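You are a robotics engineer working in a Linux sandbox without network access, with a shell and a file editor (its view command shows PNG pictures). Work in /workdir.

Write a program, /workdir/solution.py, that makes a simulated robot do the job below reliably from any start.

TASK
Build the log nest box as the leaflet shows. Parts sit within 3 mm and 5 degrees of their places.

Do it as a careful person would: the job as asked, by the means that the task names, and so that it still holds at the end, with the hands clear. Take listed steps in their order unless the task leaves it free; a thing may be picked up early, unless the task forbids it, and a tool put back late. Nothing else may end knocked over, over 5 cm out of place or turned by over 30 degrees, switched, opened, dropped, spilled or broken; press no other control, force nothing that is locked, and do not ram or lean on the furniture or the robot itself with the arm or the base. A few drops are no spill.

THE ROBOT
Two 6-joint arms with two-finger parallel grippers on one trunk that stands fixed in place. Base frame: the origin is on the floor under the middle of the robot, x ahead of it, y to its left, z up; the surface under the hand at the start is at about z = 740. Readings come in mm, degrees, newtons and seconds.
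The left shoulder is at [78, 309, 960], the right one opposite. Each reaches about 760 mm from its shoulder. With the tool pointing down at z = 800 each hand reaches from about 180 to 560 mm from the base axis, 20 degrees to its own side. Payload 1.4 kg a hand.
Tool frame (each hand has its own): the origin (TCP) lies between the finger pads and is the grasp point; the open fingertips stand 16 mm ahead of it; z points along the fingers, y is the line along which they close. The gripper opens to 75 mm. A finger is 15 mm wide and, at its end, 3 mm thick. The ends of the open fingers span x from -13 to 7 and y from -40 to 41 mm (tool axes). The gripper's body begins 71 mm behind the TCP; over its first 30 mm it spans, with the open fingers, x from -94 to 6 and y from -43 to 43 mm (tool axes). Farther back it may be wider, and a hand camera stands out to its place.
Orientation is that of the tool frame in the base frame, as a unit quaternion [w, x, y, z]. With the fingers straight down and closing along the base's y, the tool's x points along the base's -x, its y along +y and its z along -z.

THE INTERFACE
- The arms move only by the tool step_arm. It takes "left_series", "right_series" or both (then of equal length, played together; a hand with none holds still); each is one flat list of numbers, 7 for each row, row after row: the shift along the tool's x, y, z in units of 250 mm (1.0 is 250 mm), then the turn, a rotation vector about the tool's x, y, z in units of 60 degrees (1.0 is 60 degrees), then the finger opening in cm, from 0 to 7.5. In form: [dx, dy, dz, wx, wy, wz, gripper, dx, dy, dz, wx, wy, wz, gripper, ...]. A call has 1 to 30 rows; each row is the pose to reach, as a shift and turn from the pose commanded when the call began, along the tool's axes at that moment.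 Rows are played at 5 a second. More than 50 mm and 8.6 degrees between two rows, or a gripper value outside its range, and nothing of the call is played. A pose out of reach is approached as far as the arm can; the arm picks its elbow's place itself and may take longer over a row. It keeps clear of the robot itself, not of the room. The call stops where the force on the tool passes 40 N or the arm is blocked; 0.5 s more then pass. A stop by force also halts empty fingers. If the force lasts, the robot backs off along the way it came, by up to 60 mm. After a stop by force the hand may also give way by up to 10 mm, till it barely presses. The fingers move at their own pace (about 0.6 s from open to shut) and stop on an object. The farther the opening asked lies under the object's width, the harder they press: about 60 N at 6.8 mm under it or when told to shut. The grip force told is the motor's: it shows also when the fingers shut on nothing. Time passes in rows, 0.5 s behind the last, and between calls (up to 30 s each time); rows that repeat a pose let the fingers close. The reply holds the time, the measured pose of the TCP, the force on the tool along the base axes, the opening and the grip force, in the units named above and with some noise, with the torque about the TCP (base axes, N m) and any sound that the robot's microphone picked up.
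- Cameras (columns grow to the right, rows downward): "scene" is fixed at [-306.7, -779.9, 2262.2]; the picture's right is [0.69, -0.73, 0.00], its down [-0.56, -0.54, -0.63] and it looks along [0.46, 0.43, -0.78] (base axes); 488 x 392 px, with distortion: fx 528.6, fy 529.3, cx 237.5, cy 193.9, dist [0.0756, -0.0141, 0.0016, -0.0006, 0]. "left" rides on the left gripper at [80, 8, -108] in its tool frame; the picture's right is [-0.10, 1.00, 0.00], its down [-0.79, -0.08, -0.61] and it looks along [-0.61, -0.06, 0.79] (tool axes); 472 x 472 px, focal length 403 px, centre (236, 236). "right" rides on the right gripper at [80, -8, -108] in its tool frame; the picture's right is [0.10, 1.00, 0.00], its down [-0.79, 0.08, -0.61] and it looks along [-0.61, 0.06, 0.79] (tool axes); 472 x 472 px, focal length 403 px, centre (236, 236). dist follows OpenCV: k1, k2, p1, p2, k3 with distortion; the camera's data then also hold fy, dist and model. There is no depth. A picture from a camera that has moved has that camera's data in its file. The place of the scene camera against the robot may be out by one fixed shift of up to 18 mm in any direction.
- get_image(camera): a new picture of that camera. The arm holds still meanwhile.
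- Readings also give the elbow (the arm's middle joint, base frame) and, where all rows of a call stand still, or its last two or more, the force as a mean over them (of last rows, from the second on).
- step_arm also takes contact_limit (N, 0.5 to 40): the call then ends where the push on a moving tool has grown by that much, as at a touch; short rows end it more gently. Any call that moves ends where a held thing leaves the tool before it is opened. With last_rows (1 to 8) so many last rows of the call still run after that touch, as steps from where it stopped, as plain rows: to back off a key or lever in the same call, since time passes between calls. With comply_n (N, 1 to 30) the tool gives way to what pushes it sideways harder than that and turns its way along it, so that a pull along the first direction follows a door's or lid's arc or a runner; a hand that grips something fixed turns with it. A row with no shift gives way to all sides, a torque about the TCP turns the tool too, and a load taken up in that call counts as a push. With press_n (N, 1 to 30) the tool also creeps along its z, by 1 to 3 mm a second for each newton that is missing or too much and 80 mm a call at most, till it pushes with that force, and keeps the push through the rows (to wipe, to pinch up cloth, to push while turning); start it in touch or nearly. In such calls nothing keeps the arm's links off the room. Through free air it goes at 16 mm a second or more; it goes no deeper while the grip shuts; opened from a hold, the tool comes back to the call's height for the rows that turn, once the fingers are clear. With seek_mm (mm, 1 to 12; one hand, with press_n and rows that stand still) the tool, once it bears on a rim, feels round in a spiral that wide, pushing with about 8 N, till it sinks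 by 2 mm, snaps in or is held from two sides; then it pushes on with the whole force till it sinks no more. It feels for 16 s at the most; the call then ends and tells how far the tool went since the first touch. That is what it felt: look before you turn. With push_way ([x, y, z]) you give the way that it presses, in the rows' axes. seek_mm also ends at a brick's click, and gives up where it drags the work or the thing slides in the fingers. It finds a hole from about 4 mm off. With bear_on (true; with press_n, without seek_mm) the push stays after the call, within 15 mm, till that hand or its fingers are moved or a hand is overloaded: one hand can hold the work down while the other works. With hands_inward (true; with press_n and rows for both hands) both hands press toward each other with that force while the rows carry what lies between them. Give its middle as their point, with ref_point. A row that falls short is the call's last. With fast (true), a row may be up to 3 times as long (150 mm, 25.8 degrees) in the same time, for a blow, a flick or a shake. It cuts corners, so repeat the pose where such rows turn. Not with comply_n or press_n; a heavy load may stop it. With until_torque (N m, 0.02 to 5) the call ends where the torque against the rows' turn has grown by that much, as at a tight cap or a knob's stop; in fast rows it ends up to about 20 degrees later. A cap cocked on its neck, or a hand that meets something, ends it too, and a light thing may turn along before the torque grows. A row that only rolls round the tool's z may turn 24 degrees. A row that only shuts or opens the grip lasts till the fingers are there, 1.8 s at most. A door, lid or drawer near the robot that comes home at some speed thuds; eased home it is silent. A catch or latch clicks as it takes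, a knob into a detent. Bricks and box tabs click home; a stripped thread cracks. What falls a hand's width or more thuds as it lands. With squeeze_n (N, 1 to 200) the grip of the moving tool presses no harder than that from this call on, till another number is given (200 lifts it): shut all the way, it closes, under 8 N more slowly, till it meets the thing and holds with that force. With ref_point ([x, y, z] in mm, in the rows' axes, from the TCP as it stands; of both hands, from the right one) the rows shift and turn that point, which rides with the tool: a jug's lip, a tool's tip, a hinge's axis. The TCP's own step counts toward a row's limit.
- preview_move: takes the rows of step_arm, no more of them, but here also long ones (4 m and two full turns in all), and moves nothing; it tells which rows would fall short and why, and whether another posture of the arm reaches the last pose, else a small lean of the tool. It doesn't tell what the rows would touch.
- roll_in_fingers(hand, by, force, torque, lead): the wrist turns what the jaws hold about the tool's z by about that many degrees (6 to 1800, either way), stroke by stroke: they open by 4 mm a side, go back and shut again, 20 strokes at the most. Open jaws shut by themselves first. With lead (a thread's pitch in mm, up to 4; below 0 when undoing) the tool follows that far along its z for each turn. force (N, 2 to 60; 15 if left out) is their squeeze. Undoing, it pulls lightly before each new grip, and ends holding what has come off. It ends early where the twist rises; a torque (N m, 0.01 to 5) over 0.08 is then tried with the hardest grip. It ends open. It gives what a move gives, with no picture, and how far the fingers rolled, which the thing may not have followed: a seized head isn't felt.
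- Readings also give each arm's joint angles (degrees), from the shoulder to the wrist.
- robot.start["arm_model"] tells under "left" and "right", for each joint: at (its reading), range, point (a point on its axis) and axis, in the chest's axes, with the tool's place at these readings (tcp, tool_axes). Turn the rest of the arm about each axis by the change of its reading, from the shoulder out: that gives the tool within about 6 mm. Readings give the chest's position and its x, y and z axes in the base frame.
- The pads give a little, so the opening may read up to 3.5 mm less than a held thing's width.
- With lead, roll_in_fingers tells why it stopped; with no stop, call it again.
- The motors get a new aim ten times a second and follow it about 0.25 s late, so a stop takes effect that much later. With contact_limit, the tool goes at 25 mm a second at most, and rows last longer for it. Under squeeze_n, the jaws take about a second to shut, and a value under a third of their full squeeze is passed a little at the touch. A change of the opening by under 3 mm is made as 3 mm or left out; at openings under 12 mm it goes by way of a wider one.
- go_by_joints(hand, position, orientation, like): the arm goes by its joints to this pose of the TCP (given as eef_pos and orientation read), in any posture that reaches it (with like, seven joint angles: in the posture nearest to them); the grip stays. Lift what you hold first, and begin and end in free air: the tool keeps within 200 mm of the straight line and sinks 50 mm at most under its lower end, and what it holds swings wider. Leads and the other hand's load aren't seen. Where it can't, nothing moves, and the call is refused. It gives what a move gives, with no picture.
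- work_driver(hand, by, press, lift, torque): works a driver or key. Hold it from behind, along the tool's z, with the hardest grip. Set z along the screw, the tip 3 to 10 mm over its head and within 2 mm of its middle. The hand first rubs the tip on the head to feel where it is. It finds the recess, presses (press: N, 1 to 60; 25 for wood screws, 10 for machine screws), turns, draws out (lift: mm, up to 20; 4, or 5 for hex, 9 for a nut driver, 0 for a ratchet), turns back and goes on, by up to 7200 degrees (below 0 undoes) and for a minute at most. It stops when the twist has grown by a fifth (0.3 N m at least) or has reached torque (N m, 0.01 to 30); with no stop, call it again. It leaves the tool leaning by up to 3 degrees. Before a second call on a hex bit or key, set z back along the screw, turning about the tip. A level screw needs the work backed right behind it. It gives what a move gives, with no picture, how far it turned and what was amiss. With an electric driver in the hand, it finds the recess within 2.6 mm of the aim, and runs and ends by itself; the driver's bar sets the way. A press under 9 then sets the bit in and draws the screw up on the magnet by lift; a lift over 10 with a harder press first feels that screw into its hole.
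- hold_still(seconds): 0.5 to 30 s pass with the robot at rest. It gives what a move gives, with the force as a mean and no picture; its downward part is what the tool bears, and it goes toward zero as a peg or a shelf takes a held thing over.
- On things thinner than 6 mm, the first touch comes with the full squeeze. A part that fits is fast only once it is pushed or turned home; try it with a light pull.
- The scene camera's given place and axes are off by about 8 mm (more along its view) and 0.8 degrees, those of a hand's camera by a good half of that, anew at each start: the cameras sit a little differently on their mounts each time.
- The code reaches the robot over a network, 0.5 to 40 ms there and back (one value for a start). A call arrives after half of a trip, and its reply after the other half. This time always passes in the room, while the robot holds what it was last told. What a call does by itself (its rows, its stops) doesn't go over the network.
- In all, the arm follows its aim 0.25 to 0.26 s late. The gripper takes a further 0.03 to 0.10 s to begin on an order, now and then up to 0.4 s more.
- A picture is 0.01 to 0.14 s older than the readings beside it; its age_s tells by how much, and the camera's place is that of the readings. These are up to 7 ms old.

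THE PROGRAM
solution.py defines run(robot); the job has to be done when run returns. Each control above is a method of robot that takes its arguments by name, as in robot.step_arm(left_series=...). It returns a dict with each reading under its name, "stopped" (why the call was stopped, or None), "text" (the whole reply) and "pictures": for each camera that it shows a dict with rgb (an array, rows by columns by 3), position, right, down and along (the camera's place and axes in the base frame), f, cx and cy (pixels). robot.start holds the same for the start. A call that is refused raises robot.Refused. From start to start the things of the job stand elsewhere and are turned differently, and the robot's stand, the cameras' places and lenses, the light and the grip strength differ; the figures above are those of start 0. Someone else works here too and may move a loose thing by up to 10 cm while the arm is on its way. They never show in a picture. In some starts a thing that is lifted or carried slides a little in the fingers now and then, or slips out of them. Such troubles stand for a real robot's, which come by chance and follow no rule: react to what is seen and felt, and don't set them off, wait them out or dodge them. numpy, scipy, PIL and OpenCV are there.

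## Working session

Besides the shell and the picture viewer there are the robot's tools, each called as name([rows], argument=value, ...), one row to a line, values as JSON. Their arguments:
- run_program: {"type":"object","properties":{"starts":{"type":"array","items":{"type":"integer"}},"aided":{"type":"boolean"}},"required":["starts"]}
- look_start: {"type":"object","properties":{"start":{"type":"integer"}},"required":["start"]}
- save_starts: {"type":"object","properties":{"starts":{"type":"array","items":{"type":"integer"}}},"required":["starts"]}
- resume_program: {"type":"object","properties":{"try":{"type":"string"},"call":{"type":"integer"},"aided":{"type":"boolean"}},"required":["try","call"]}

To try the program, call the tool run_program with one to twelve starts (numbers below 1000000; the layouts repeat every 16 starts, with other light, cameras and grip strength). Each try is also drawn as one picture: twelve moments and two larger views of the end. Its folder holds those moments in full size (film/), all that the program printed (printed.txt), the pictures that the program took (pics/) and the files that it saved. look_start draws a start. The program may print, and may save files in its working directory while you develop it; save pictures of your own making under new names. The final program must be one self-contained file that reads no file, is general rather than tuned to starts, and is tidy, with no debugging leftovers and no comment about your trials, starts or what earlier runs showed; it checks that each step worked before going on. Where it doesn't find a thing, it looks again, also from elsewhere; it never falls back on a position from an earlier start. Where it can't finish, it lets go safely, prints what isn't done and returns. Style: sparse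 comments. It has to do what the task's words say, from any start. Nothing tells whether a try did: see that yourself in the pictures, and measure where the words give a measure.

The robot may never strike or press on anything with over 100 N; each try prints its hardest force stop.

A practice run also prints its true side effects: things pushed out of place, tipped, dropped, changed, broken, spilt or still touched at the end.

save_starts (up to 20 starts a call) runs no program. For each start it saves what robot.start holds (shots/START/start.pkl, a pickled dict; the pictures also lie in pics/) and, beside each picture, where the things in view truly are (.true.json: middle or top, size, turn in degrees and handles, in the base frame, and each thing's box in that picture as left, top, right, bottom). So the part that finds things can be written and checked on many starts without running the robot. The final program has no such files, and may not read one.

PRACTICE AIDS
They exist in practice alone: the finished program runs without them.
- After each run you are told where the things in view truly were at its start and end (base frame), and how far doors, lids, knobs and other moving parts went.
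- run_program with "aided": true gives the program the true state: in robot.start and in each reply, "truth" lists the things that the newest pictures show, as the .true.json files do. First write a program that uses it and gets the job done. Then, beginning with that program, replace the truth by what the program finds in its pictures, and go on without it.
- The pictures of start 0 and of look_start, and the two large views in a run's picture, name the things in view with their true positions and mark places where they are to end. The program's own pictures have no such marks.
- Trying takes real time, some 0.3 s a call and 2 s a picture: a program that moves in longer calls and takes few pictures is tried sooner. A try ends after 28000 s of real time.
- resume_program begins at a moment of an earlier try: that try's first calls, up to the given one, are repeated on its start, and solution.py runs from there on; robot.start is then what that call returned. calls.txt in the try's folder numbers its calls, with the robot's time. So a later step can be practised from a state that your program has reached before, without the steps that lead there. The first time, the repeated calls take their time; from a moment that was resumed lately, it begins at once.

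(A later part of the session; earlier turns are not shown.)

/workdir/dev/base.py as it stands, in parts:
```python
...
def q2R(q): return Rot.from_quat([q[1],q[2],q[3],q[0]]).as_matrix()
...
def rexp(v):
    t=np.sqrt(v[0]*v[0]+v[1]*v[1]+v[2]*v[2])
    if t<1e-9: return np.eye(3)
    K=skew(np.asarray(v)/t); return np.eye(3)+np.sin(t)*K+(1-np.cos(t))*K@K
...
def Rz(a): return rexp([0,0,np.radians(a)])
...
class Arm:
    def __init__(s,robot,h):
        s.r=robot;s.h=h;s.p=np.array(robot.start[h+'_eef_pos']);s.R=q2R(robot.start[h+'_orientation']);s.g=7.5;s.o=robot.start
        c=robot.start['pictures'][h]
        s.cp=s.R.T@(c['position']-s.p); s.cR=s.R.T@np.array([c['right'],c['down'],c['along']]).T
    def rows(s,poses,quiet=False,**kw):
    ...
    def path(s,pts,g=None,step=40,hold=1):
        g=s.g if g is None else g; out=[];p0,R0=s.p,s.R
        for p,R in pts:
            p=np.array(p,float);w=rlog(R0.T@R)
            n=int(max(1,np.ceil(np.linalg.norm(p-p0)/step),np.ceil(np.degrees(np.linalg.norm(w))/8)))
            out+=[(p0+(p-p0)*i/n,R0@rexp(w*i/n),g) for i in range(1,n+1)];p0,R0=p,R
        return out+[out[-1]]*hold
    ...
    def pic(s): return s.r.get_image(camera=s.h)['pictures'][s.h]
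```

```bash
cd /workdir; grep -n -E "VIEW|skip" runs/004_start3/printed.txt | tr '\n' ';'; echo; head -2 runs/004_start3/printed.txt; sed -n '3,14p' runs/004_start3/printed.txt | cut -c1-150; tail -43 runs/004_start3/printed.txt | head -24 | cut -c1-120; ls runs/004_start3/pics/*.png | xargs -n1 basename | tr '\n' ' '
cat > dev/mont.py <<'E'
import sys,cv2,numpy as np,glob,os
def mont(ims,cols,out):
    while len(ims)%cols: ims.append(np.zeros_like(ims[0]))
    cv2.imwrite(out,np.vstack([np.hstack(ims[i:i+cols]) for i in range(0,len(ims),cols)]))
if __name__=='__main__':
    d,cols,sc=sys.argv[1],int(sys.argv[2]),float(sys.argv[3]); ims=[]
    F=sorted(glob.glob(d+'/pics/*.png'),key=lambda f:int(os.path.basename(f).split('_')[0]))
    sel=[]
    for a in sys.argv[4:]:
        lo,hi=(a.split('-')*2)[:2] if '-' in a else (a,a)
        sel+=[f for f in F if int(lo)<=int(os.path.basename(f).split('_')[0])<=int(hi)]
    for f in sel:
        im=cv2.imread(f)
        if 'scene' not in f: im=im[::-1,::-1]
        im=cv2.resize(im,(int(472*sc),int(472*sc)),interpolation=cv2.INTER_CUBIC)
        cv2.putText(im,os.path.basename(f)[:-4],(5,18),0,.6,(0,255,255),2); ims.append(im)
    mont(ims,cols,'/workdir/v/a.png')
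E
python3 dev/mont.py runs/004_start3 3 1.4 1-13
```

```text
5:VIEW log -21 0 170;7:VIEW log -21 30 195;9:VIEW log 69 0 170;11:VIEW hgable 25 0 230;13:VIEW hgable 25 35 265;15:VIEW hgable 80 0 220;17:VIEW floor 0 0 300;19:VIEW floor -45 0 300;21:VIEW floor -90 0 300;23:VIEW floor 0 35 260;25:VIEW sill 0 0 170;27:VIEW sill 0 35 200;29:VIEW sill -90 0 170;35:skip roof 0 0 330;36:skip roof 60 0 300;38:VIEW roof 0 40 370;40:VIEW roof -50 10 300;41:skip ridge 30 10 250;43:VIEW ridge 0 30 250;
[-29.51   6.05 103.37  70.65  90.57 -29.28] [-29.5   6.  103.4  70.6  90.7 -29.3]
[30.65 14.86 92.36 72.64 89.55 30.42] [30.6 14.8 92.4 72.6 89.5 30.4]
r [ 300. -400.  950.] e [-3.2 -0.4  0.7] [-0.34  0.34 -0.34] dq [-0.   -0.32  0.29  0.32  0.5   0.3 ] F [-1.9, -0.8, -0.2] w 75.0 0.2 None t3.7 2.1
l [328.1 676.9 795.2] e [4.24 2.71 9.28] [ 1.04 -0.66  0.38] dq [ 0.23 -0.73 -0.88  0.41  0.2   0.63] F [0.3, -0.5, 1.3] w 75.0 0.1 None t4.7 5.1
VIEW log -21 0 170
l [292.8 691.8 796.3] e [ 0.86  4.2  10.16] [ 1.28 -0.06  0.22] dq [ 0.04 -1.14 -0.42  0.3   0.52  0.31] F [0.4, 0.1, 0.9] w 75.0 0.0 None t4.2 7.7
VIEW log -21 30 195
l [332.1 661.1 795.2] e [0.29 5.94 8.88] [ 0.61 -0.69 -0.35] dq [-0.4  -0.23 -1.74  1.07 -0.2  -0.7 ] F [-0.8, -0.8, 0.1] w 75.0 0.0 None t6.9 11.8
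VIEW log 69 0 170
l [411.4 525.2 857.8] e [-0.37 -0.46 -5.35] [-0.48  0.6   0.41] dq [-0.08  1.02 -0.54  0.32 -0.1   0.42] F [2.3, 1.6, 0.4] w 75.0 0.0 None t5.5 14.6
VIEW hgable 25 0 230
l [343.9 495.7 830.6] e [4.1  1.4  3.27] [ 0.38 -0.34  0.16] dq [ 0.35 -0.   -0.72  0.07  0.4   0.41] F [0.1, -0.2, 0.9] w 75.0 0.0 None t3.8 17.0
VIEW hgable 25 35 265
l [441.9 502.2 849.3] e [-1.21  1.54  5.27] [ 0.47 -0.2  -0.71] dq [-0.08 -0.76  0.01  0.35  0.3  -0.78] F [-1.3, -0.7, -0.8] w 75.0 0.0 None t5.9 20.
r [ 400. -100.  850.] e [-0.6  1.  -5.8] [-0.57  0.   -0.34] dq [ 0.29  0.56  0.35 -0.71  0.5   0.69] F [3.9, 1.5, -0.5]
r [ 400. -100.  850.] e [-1.1  0.9 -6. ] [-0.46  0.23 -0.  ] dq [ 0.29  0.66  0.35 -0.61  0.4   0.29] F [0.9, 0.9, -1.0]
r [ 400. -100.  850.] e [-1.1  0.9 -5.9] [-0.46  0.23 -0.  ] dq [ 0.29  0.66  0.35 -0.61  0.4   0.29] F [0.2, 0.3, -0.3]
r [ 400. -100.  850.] e [-1.1  0.9 -5.9] [-0.46  0.11 -0.  ] dq [ 0.29  0.66  0.35 -0.61  0.4   0.29] F [1.3, 1.8, -1.0]
r [ 401. -100.  850.] e [-2.2  0.4 -5.8] [-0.46  0.23  0.11] dq [ 0.35  0.46  0.7  -0.65  0.4   0.25] F [0.3, -0.8, -0.1
r [ 402. -100.  850.] e [-3.  -0.6 -5.3] [-0.57  0.34  0.11] dq [ 0.31  0.25  0.94 -0.6   0.4   0.21] F [-0.2, -0.5, -0.
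r [ 404. -100.  850.] e [-2.7  0.  -3.3] [-0.34  0.    0.11] dq [ 0.33 -0.16  1.05 -0.69  0.4   0.23] F [-1.3, -1.5, -0.
r [ 406. -100.  850.] e [-0.9  0.   0.7] [-0.23 -0.46  0.11] dq [ 0.25 -0.57  0.66 -0.39  0.4   0.15] F [-1.8, -1.0, -0.
r [ 408. -100.  850.] e [-1.5  0.6  2.2] [-0.11 -0.57  0.11] dq [ 0.27 -0.89  0.97 -0.59  0.4   0.27] F [-1.8, -1.7, -1.
r [ 410. -100.  850.] e [-0.9  0.6  2.2] [-0.11 -0.69 -0.  ] dq [ 0.29 -0.91  0.8  -0.49  0.4   0.29] F [-3.2, -0.6, -0.
r [ 408. -100.  850.] e [1.3 0.7 2.4] [ 0.   -0.69  0.  ] dq [ 0.17 -0.49  0.07 -0.29  0.4   0.17] F [-0.5, -0.7, 0.8] w
r [ 406. -100.  850.] e [ 0.8 -0.2  0.7] [-0.23 -0.34 -0.  ] dq [ 0.05 -0.07 -0.04 -0.09  0.4   0.05] F [0.7, 0.5, 0.2] 
r [ 404. -100.  850.] e [ 1.  -0.6 -0.8] [-0.34 -0.11  0.11] dq [ 0.03  0.34 -0.35  0.11  0.4  -0.07] F [1.8, 1.3, 0.3] 
r [ 402. -100.  850.] e [-0.4 -1.5 -3.5] [-0.57  0.46  0.23] dq [ 0.01  0.65 -0.26  0.2   0.4  -0.19] F [1.6, 0.8, 0.7] 
r [ 400. -100.  850.] e [-0.5 -2.  -5.4] [-0.69  0.69  0.23] dq [-0.11  1.06 -0.35  0.29  0.3  -0.21] F [2.9, 1.0, -0.3]
r [ 398. -100.  850.] e [-0.5 -2.8 -4.7] [-0.8   0.69  0.23] dq [-0.13  0.96 -0.24  0.37  0.3  -0.33] F [1.6, 0.8, -0.3]
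r [ 400. -100.  850.] e [-2.5 -2.9 -4.8] [-0.8   0.69  0.23] dq [-0.01  0.56  0.35  0.09  0.3  -0.21] F [0.5, -0.8, -0.1
r [400. -99. 850.] e [-2.5 -3.8 -4.7] [-0.8   0.69  0.23] dq [-0.13  0.45  0.53  0.02  0.3  -0.33] F [0.3, -0.9, -0.8] w
r [400. -98. 850.] e [-2.3 -4.7 -4.5] [-0.69  0.69  0.23] dq [-0.25  0.35  0.71 -0.06  0.3  -0.45] F [-1.2, 0.2, 0.3] w 
r [400. -96. 850.] e [-0.7 -4.8 -3.3] [-0.57  0.34  0.11] dq [-0.38  0.13  0.58 -0.21  0.3  -0.48] F [-1.1, -1.0, -0.4] 
r [400. -94. 850.] e [-1.7 -4.7 -3.6] [-0.46  0.34  0.23] dq [-0.31 -0.08  0.95 -0.37  0.3  -0.51] F [-1.5, -0.5, -0.3] 
r [400. -92. 850.] e [-0.9 -3.4 -1.8] [-0.34  0.    0.23] dq [-0.24 -0.3   0.83 -0.42  0.3  -0.34] F [-2.1, -1.4, -1.1] 
r [400. -90. 850.] e [ 0.8 -2.7  0.4] [-0.11 -0.34  0.23] dq [-0.27 -0.53  0.61 -0.48  0.3  -0.47] F [-1.2, -0.5, 0.2] w
r [400. -92. 850.] e [ 1.1 -1.2  0.4] [-0.11 -0.34  0.23] dq [-0.04 -0.3   0.23 -0.32  0.3  -0.24] F [-1.2, -0.7, -0.2] 
000_left.png 000_right.png 000_scene.png 004_left.png 006_left.png 009_left.png 011_left.png 014_left.png 016_left.png 019_left.png 021_left.png 024_left.png 026_left.png 029_left.png 031_left.png 034_left.png 037_left.png 040_left.png 042_left.png 046_right.png 048_right.png 051_right.png 
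```

View /workdir/v/a.png

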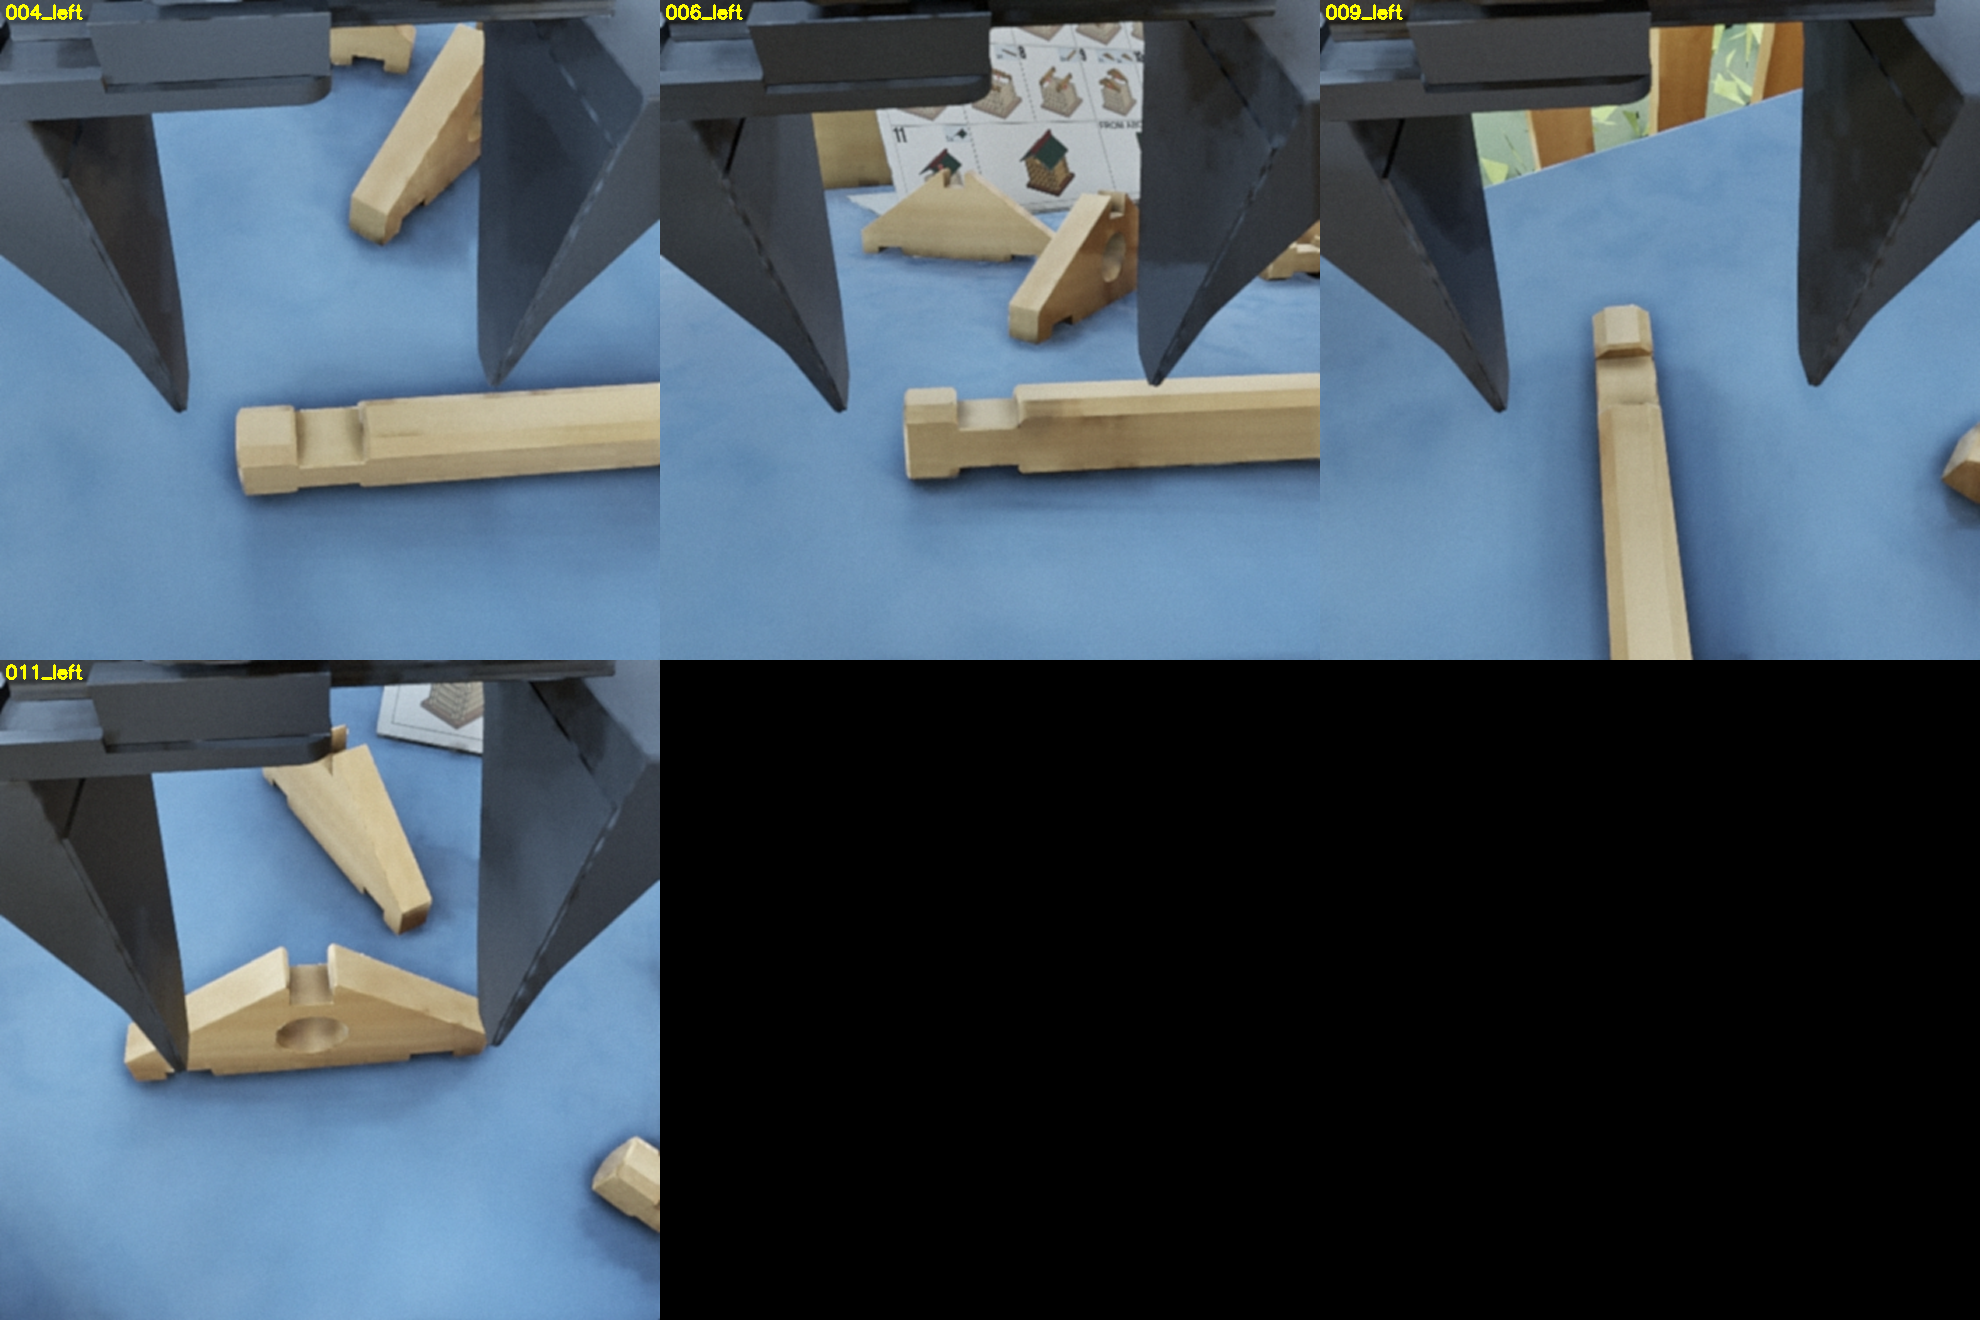

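```bash
cd /workdir; python3 dev/mont.py runs/004_start3 4 1.05 14-51
```

```text
(no output)
```

View /workdir/v/a.png

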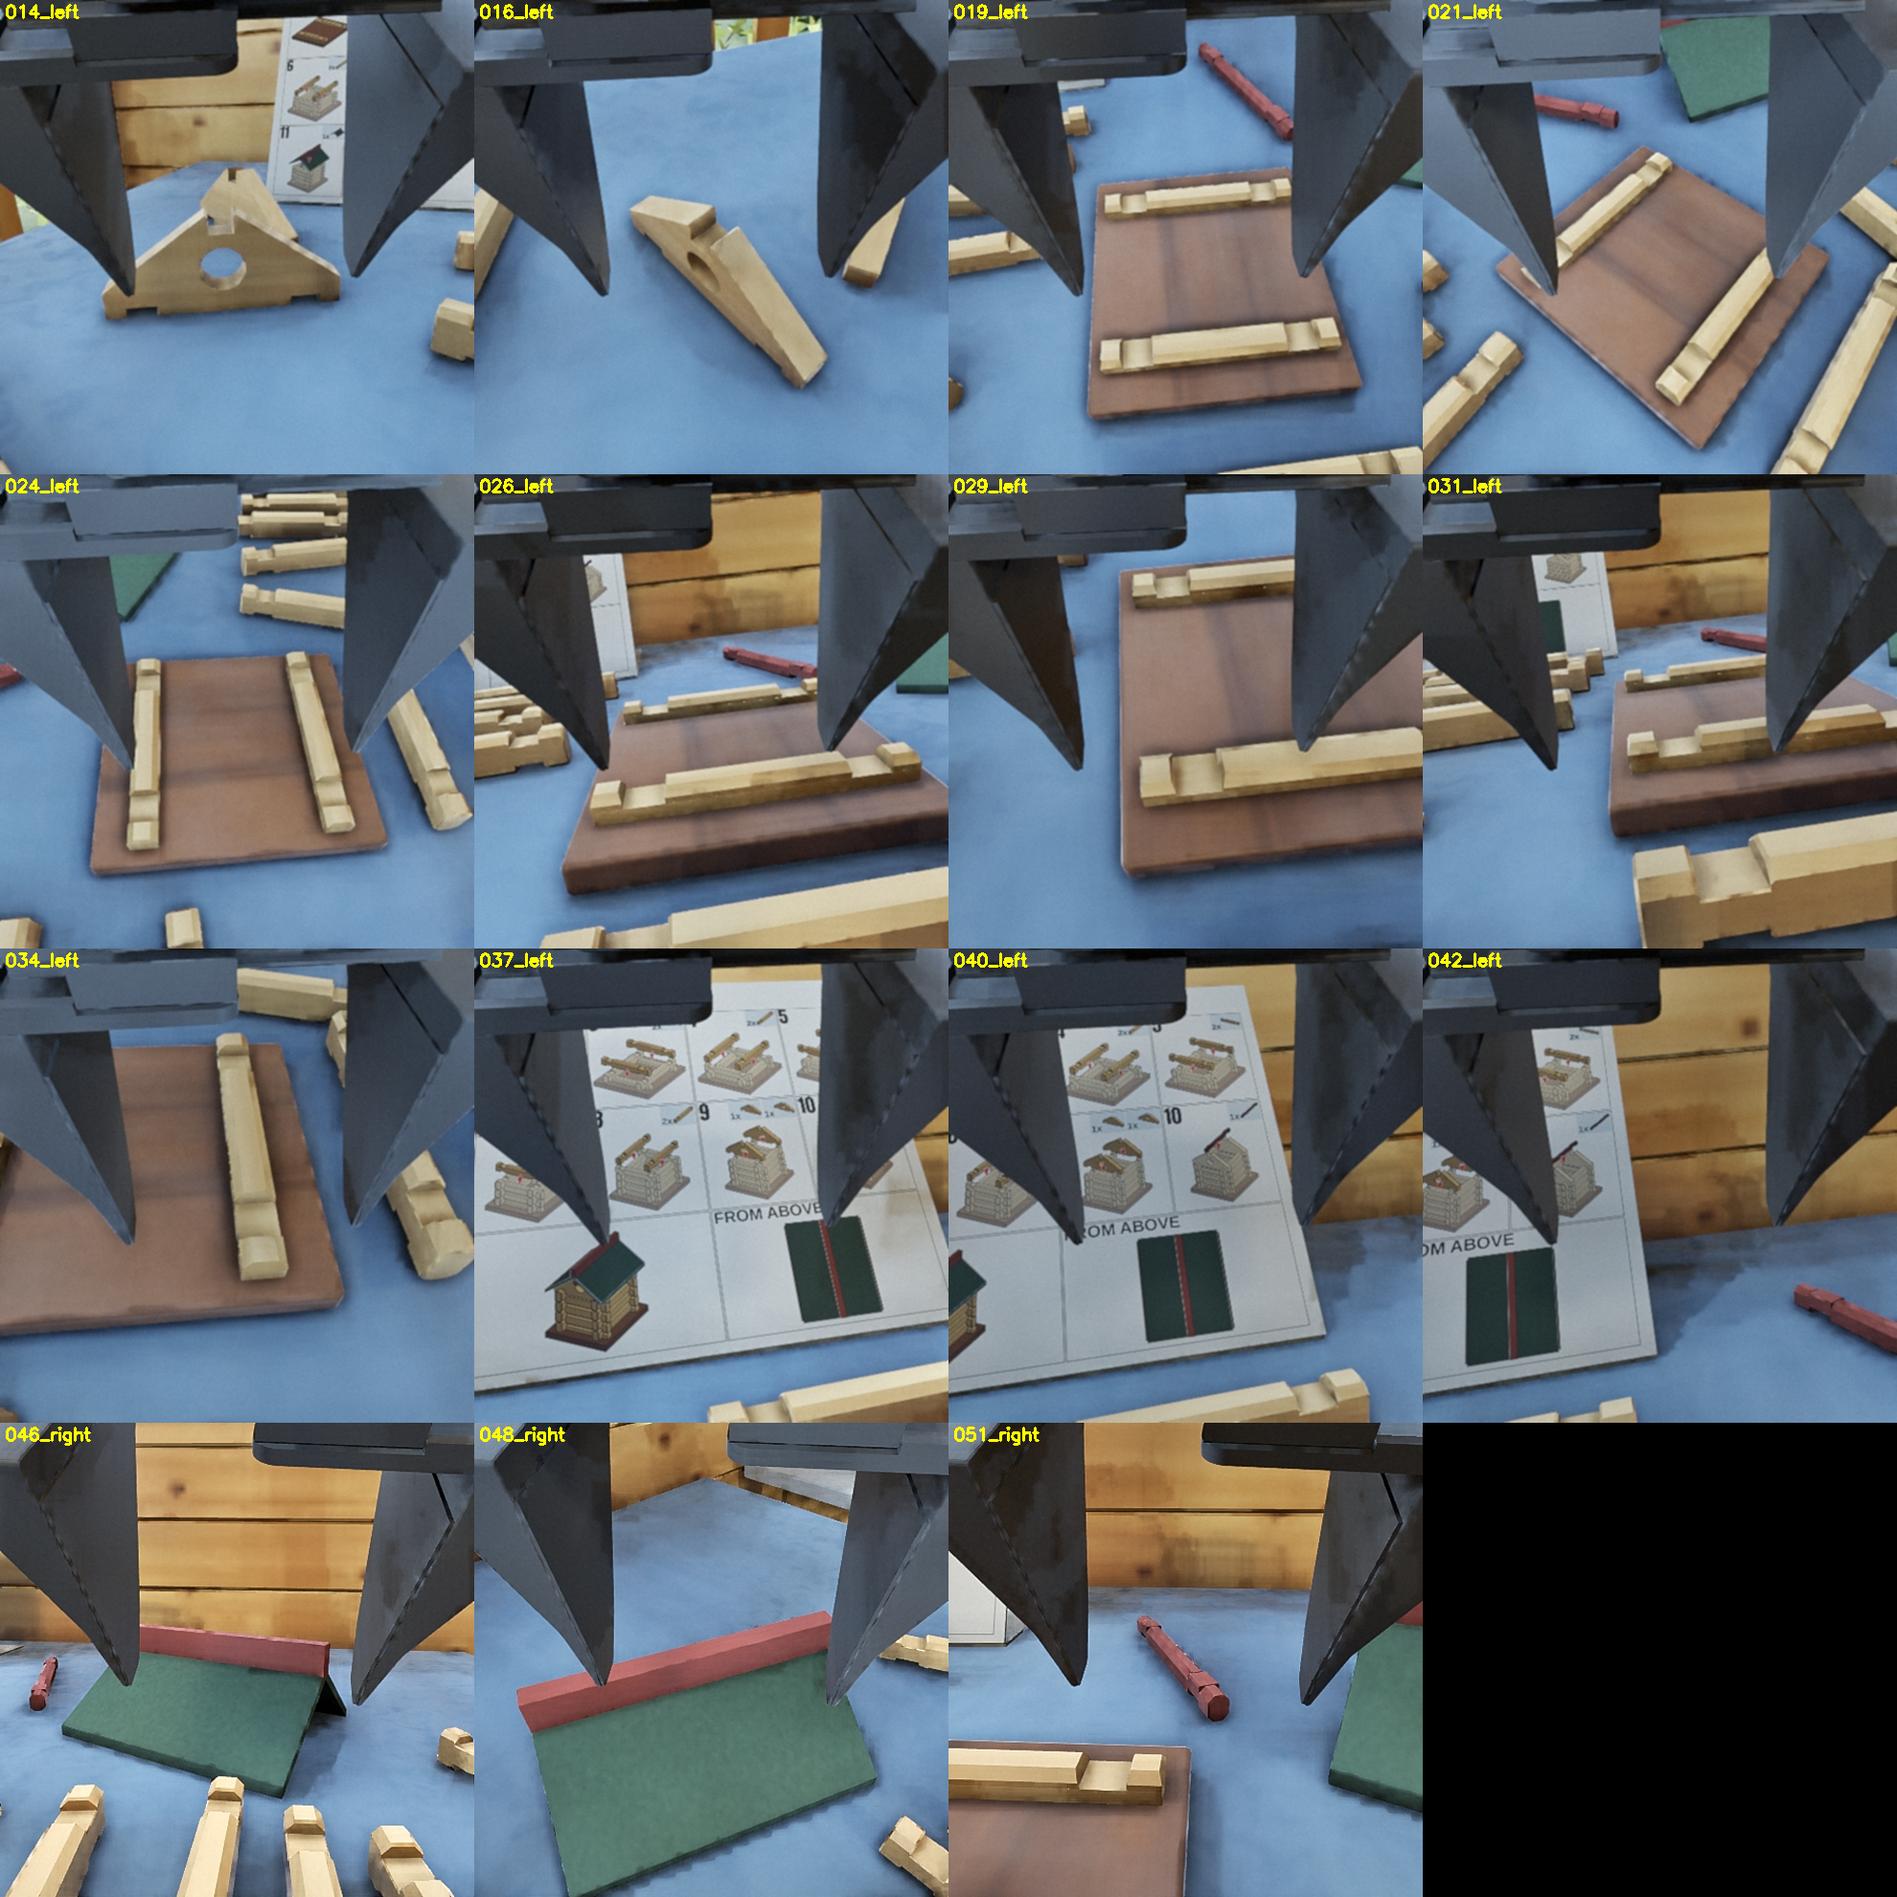

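```bash
cd /workdir; cat > dev/zoom.py <<'E'
import sys,cv2,numpy as np,glob
from mont import mont
# zoom.py dir cols size  n:x:y:half ...   (x,y in the flipped picture)
d,cols,S=sys.argv[1],int(sys.argv[2]),int(sys.argv[3]);ims=[]
for a in sys.argv[4:]:
    n,x,y,h=map(int,a.split(':'))
    f=[f for f in glob.glob(f'{d}/pics/{n:03d}_*.png')][0]; im=cv2.imread(f)
    if 'scene' not in f: im=im[::-1,::-1]
    im=cv2.copyMakeBorder(np.ascontiguousarray(im),200,200,200,200,0)[y-h+200:y+h+200,x-h+200:x+h+200]
    im=cv2.resize(im,(S,S),interpolation=cv2.INTER_CUBIC);cv2.putText(im,a,(5,18),0,.6,(0,255,255),2);ims.append(im)
mont(ims,cols,'/workdir/v/a.png')
E
python3 dev/zoom.py runs/004_start3 3 560 6:220:310:55 9:215:255:50 31:280:410:80 14:220:250:65 51:235:245:62 37:120:345:65
```

```text
(no output)
```

View /workdir/v/a.png

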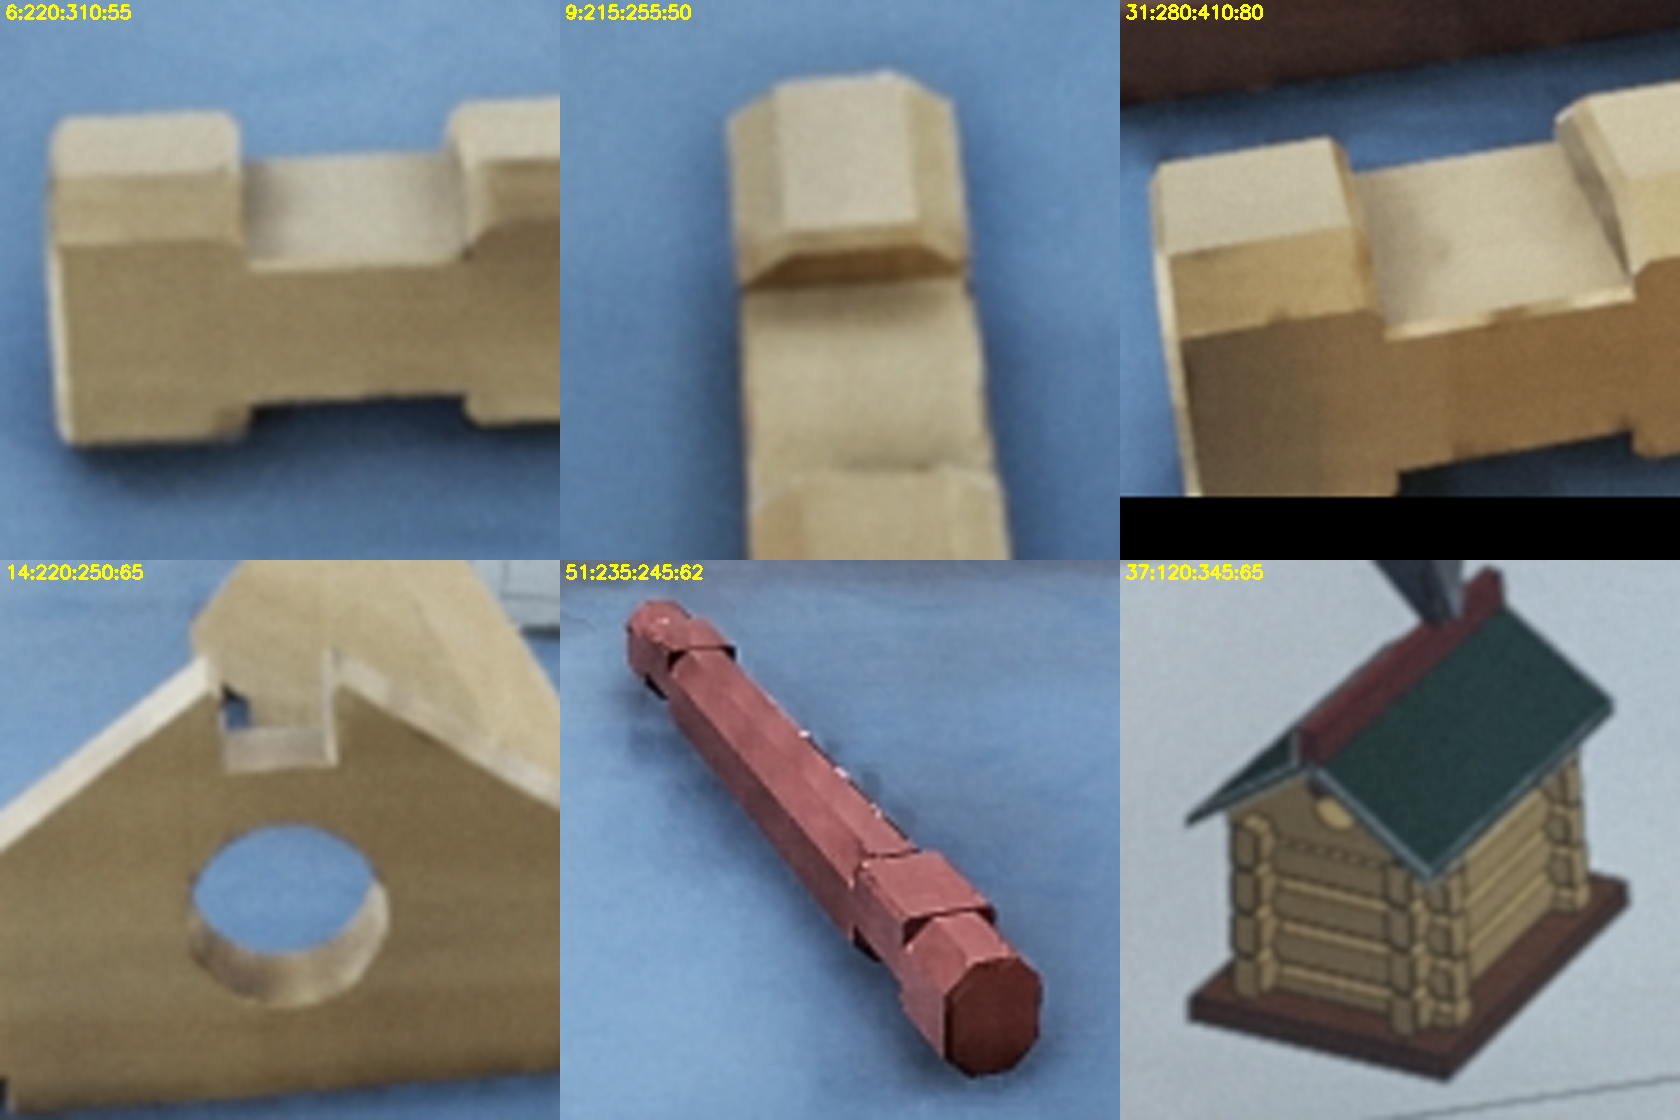

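```bash
cd /workdir/dev; cat > vis0.py <<'E'
from base import *
from scipy.spatial import ConvexHull
def T(R=None,p=(0,0,0)):
    M=np.eye(4); M[:3,3]=p
    if R is not None: M[:3,:3]=R
    return M
def inv(M): return T(M[:3,:3].T,-M[:3,:3].T@M[:3,3])
def app(M,P): return P@M[:3,:3].T+M[:3,3]
def Texp(x): return T(rexp(x[3:]),x[:3])
class Shape:
    def __init__(s,pieces):
        s.V=np.vstack(pieces); s.planes=[]; s.verts=[]; E=[]; o=0
        for P in pieces:
            P=np.asarray(P,float); H=ConvexHull(P); eq=H.equations
            s.planes.append(eq[np.unique(eq.round(4),axis=0,return_index=True)[1]]); s.verts.append(P)
            for f,nb in enumerate(H.neighbors):
                for k,g in enumerate(nb):
                    if g>f and eq[f,:3]@eq[g,:3]<0.97: E.append(np.delete(H.simplices[f],k)+o)
            o+=len(P)
        s.E=np.array(E)
class Cam:
    def __init__(s,pic,pose=None):
        s.rgb=pic['rgb']; s.f=pic['f']; s.c=np.array([pic['cx'],pic['cy']])-0.5
        s.T=T(Rot.from_matrix(np.array([pic['right'],pic['down'],pic['along']]).T).as_matrix(),pic['position'])
        s.T0=s.T.copy()
        s.im=s.rgb.astype(np.float32)
    def px(s,Pc): return Pc[...,:2]/np.maximum(Pc[...,2:],1)*s.f+s.c
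    def proj(s,P): return s.px(app(inv(s.T),P))
    def cast(s,uv,bodies):
        d=np.c_[(uv-s.c)/s.f,np.ones(len(uv))]; z=np.full(len(uv),1e5); who=np.full(len(uv),-1); nrm=np.zeros((len(uv),3))
        Ci=inv(s.T)
        for b,(sh,M) in enumerate(bodies):
            M=Ci@M; R,t=M[:3,:3],M[:3,3]
            for pl,V in zip(sh.planes,sh.verts):
                Vc=V@R.T+t
                if Vc[:,2].max()<1: continue
                u=s.px(Vc); i=np.flatnonzero(((uv>=u.min(0))&(uv<=u.max(0))).all(1))
                if not len(i): continue
                n=pl[:,:3]@R.T; c=pl[:,3]-n@t; den=d[i]@n.T; tt=-c/np.where(np.abs(den)<1e-9,1e-9,den)
                tin=np.where(den<0,tt,-1e9); k=tin.argmax(1); t0=tin[np.arange(len(i)),k]; t1=np.where(den>=0,tt,1e9).min(1)
                hit=(t0<t1)&(t0>0)&(t0<z[i]); j=i[hit]; z[j]=t0[hit]; who[j]=b; nrm[j]=n[k[hit]]
        return z,who,nrm
    def samples(s,bodies,b,step=4.,gap=1.0):
        sh,M=bodies[b]; M=inv(s.T)@M; Vc=app(M,sh.V); u=s.px(Vc)
        L=np.linalg.norm(u[sh.E[:,0]]-u[sh.E[:,1]],axis=1); n=np.where((Vc[sh.E,2].min(1)>20)&(L>5),np.minimum(L/step,150),0).astype(int)
        e=np.repeat(np.arange(len(n)),n); t=(np.arange(n.sum())-np.repeat(np.cumsum(n)-n,n)+.5)/n[e]
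        A,B=sh.E[e,0],sh.E[e,1]; Pc=Vc[A]+(Vc[B]-Vc[A])*t[:,None]; uv=s.px(Pc); tg=(u[B]-u[A])/L[e,None]; nn=np.c_[-tg[:,1],tg[:,0]]
        k=((uv>4)&(uv<s.rgb.shape[1]-5)).all(1); A,B,t,Pc,uv,nn,e=A[k],B[k],t[k],Pc[k],uv[k],nn[k],e[k]
        z,who,nr=s.cast(np.vstack([uv-nn*gap*.3,uv+nn*gap*.3]),bodies); z=z.reshape(2,-1)-Pc[:,2]; who=who.reshape(2,-1); nr=nr.reshape(2,-1,3)
        near=(np.abs(z)<1.0)&(who==b)
        k=near.any(0)&(z>-1.0).all(0)&((who[0]!=who[1])|((nr[0]*nr[1]).sum(1)<.9)|(z.max(0)>3))
        return dict(A=A[k],B=B[k],t=t[k],uv=uv[k],n=nn[k],who=who[:,k],nr=nr[:,k],e=e[k])
    def profile(s,uv,n,R):
        o=np.arange(-R,R+.01,.5); tg=np.c_[n[:,1],-n[:,0]]; acc=0
        for a in (-1.3,0,1.3):
            p=((uv+a*tg)[:,None]+n[:,None]*o[None,:,None]).astype(np.float32)
            acc=acc+cv2.remap(s.im,p[...,0],p[...,1],cv2.INTER_CUBIC,borderMode=cv2.BORDER_REPLICATE)
        return o,acc/3
def octa(x,w,h,cy,cz):
    return [[x,sy*y,sz*z] for sy in (-1,1) for sz in (-1,1) for y,z in ((w/2,h/2-cz),(w/2-cy,h/2))]
def box(x0,x1,y0,y1,z0,z1): return np.array([[x,y,z] for x in (x0,x1) for y in (y0,y1) for z in (z0,z1)],float)
def logp(L,xs,nw,cy,cz,le,lz,nd,w=18,h=28):
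    o=lambda x:octa(x,w,h,cy,cz); i=lambda x:octa(x,w-.02,h-2*lz,cy,cz)
    a,b=xs-nw/2,xs+nw/2
    P=[np.array(i(-a)+o(-a+le)+o(a-le)+i(a))]
    for sg in (-1,1):
        P+=[np.array(i(b)+o(b+le)+o(L/2))*[sg,1,1],box(a,b,-w/2,w/2,-h/2+nd,h/2-nd)*[sg,1,1]]
    return P
def floorp(g):
    P=[box(-g['fx']+g['ox'],g['fx']+g['ox'],-g['fy']+g['oy'],g['fy']+g['oy'],0,g['ft'])]
    for sg in (-1,1):
        for p in logp(g['Ls'],g['xs'],g['nw'],g['cy'],g['cz'],g['le'],g['lz'],g['nd']):
            p=p.copy();p[:,2]=np.maximum(p[:,2],0);P.append(p+[0,sg*g['xl'],g['ft']])
    return P
def prism(xz,y0,y1): return np.array([[x,y,z] for x,z in xz for y in (y0,y1)],float)
def gablep(g):
    L=g['gL']/2;top=lambda x:g['ge']+(L-x)*g['gs']; a,b=g['xs']-g['nw']/2,g['xs']+g['nw']/2; sw=g['sw']/2
    P=[box(-a,a,-9,9,0,g['nd']),box(-sw,sw,-9,9,g['nd'],g['sz'])]
    for sg in (-1,1):
        P+=[prism([(sw,g['nd']),(L,g['nd']),(L,top(L)),(sw,top(sw))],-9,9)*[sg,1,1],box(b,L,-9,9,0,g['nd'])*[sg,1,1]]
    return P
def ridgep(g):
    w=g['rw'];o=lambda x:octa(x,w,g['rh'],g['rc'],g['rc']);a,b=g['rx']-g['rn']/2,g['rx']+g['rn']/2
    P=[np.array(o(-a)+o(a))]
    for sg in (-1,1): P+=[np.array(o(b)+o(g['rL']/2))*[sg,1,1],box(a,b,-w/2,w/2,-g['rh']/2,-g['rh']/2+g['rb'])*[sg,1,1]]
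    return P
def roofp(g):
    a=np.arctan(g['gs2']);W=g['oW'];t=g['ot'];H=W*g['gs2']
    P=[box(-g['cL']/2,g['cL']/2,-g['cw']/2,g['cw']/2,H+2,g['ch'])]
    for sg in (-1,1):
        p=prism([(0,H),(W,0),(W+t*np.sin(a),t*np.cos(a)),(0,H+t/np.cos(a))],-g['oL']/2,g['oL']/2)
        P.append(p[:,[1,0,2]]*[1,sg,1])
    return P
G0=dict(Ll=175,Ls=150,xl=62,xs=49.5,nw=22,cy=4,cz=5,le=1.5,lz=2,nd=7,fx=85,fy=95,ft=16,ox=0,oy=0,gL=150,ge=16,gs=.72,sw=20,sz=50,
        rw=16,rh=16,rc=4.7,rx=62,rn=22,rL=175,rb=16,oW=85,gs2=.7,ot=6,oL=190,cL=190,cw=12,ch=85)
def pieces(name,g):
    if name=='long': return [p+[0,0,14] for p in logp(g['Ll'],g['xl'],g['nw'],g['cy'],g['cz'],g['le'],g['lz'],g['nd'])]
    if name=='short': return [p+[0,0,14] for p in logp(g['Ls'],g['xs'],g['nw'],g['cy'],g['cz'],g['le'],g['lz'],g['nd'])]
    if name=='ridge': return [p+[0,0,g['rh']/2] for p in ridgep(g)]
    return dict(floor=floorp,gable=gablep,roof=roofp)[name](g)
import json,glob
def loadpic(f):
    d=json.load(open(f[:-4]+'.json')); d['rgb']=np.ascontiguousarray(cv2.imread(f)[...,::-1]); return d
def truth(s):
    Tt={}
    for c in ['scene','left','right']:
        for t in json.load(open(f'/workdir/shots/{s}/pics/000_{c}.true.json'))['things']:
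            n={'nest box floor':'floor','long log':'long','short log':'short','holed gable':'gable','plain gable':'gable'}[t['name']]
            Tt[tuple(t['centre'])]=(n,np.array([*t['centre'][:2],t['yaw']],float))
    return list(Tt.values())
def flat(x): return T(Rz(x[2]),[x[0],x[1],740])
def draw(cam,bodies,sc=2,which=None,flip=True):
    im=cv2.resize(cam.rgb[...,::-1],None,fx=sc,fy=sc,interpolation=cv2.INTER_CUBIC)
    for b in (range(len(bodies)) if which is None else which):
        for u in cam.samples(bodies,b,step=2.5)['uv']: cv2.circle(im,tuple(np.round(((u+.5)*sc-.5)*8).astype(int)),5,(0,0,255),-1,cv2.LINE_AA,3)
    return np.ascontiguousarray(im[::-1,::-1]) if flip else im
E
cat > t1.py <<'E'
from vis0 import *
from mont import mont
for s in range(16):
    st=pickle.load(open(f'../shots/{s}/start.pkl','rb'));o=[]
    for h in ('left','right'):
        M=inv(T(q2R(st[h+'_orientation']),st[h+'_eef_pos']))@Cam(st['pictures'][h]).T
        o+=[M[:3,3].round(1),M[:3,2].round(3),M[:3,0].round(2)]
    print(s,*o)
tr=truth(3);bodies=[(Shape(pieces(n,G0)),flat(x)) for n,x in tr]
ims=[draw(Cam(loadpic(f'../runs/004_start3/pics/{n}.png')),bodies,1) for n in ['000_left','000_right','004_left','014_left','019_left','024_left','026_left','046_right']]
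mont(ims,4,'../v/a.png')
E
python3 t1.py
```

```text
0 [  80.2    7.3 -108.2] [-0.61 -0.06  0.79] [-0.1  1.   0. ] [  80.2   -7.8 -107.4] [-0.61  0.06  0.79] [ 0.1  1.  -0. ]
1 [  79.6    8.4 -108. ] [-0.61 -0.06  0.79] [-0.1  1.  -0. ] [  79.4   -7.6 -107.5] [-0.61  0.06  0.79] [0.1 1.  0. ]
2 [  80.2    7.  -108. ] [-0.61 -0.06  0.79] [-0.1  1.  -0. ] [  80.3   -7.9 -107.2] [-0.61  0.06  0.79] [ 0.1  1.  -0. ]
3 [  79.8    6.9 -108. ] [-0.61 -0.06  0.79] [-0.1  1.  -0. ] [  80.3   -8.3 -107.2] [-0.61  0.06  0.79] [0.1 1.  0. ]
4 [  79.9    6.6 -107.7] [-0.61 -0.06  0.79] [-0.1  1.   0. ] [  80.2   -8.  -107.2] [-0.61  0.06  0.79] [ 0.1  1.  -0. ]
5 [  80.4    7.6 -107.9] [-0.61 -0.06  0.79] [-0.1  1.   0. ] [  80.    -7.3 -107.7] [-0.61  0.06  0.79] [0.1 1.  0. ]
6 [  80.3    7.6 -108.1] [-0.61 -0.06  0.79] [-0.1  1.   0. ] [  80.3   -7.8 -107.3] [-0.61  0.06  0.79] [ 0.1  1.  -0. ]
7 [  78.9    7.8 -107.9] [-0.61 -0.06  0.79] [-0.1  1.   0. ] [  79.8   -8.2 -107.7] [-0.61  0.06  0.79] [0.1 1.  0. ]
8 [  79.5    8.5 -108. ] [-0.61 -0.06  0.79] [-0.1  1.  -0. ] [  79.4   -8.  -107.5] [-0.61  0.06  0.79] [ 0.1  1.  -0. ]
9 [  80.4    7.5 -108.2] [-0.61 -0.06  0.79] [-0.1  1.   0. ] [  81.3   -8.  -106.6] [-0.61  0.06  0.79] [ 0.1  1.  -0. ]
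10 [  80.1    7.7 -107.1] [-0.61 -0.06  0.79] [-0.1  1.  -0. ] [  80.1   -7.6 -107.4] [-0.61  0.06  0.79] [ 0.1  1.  -0. ]
11 [  79.5    6.7 -107.9] [-0.61 -0.06  0.79] [-0.1  1.  -0. ] [  80.1   -8.3 -107.2] [-0.61  0.06  0.79] [ 0.1  1.  -0. ]
12 [  80.1    7.  -107.9] [-0.61 -0.06  0.79] [-0.1  1.  -0. ] [  80.    -8.  -107.4] [-0.61  0.06  0.79] [ 0.1  1.  -0. ]
13 [  79.1    7.3 -108.1] [-0.61 -0.06  0.79] [-0.1  1.  -0. ] [  80.2   -8.5 -107.4] [-0.61  0.06  0.79] [ 0.1  1.  -0. ]
14 [  79.7    8.7 -107.9] [-0.61 -0.06  0.79] [-0.1  1.   0. ] [  79.6   -7.7 -107.5] [-0.61  0.06  0.79] [0.1 1.  0. ]
15 [  80.3    7.9 -108. ] [-0.61 -0.06  0.79] [-0.1  1.  -0. ] [  79.7   -7.8 -107.7] [-0.61  0.06  0.79] [ 0.1  1.  -0. ]
```

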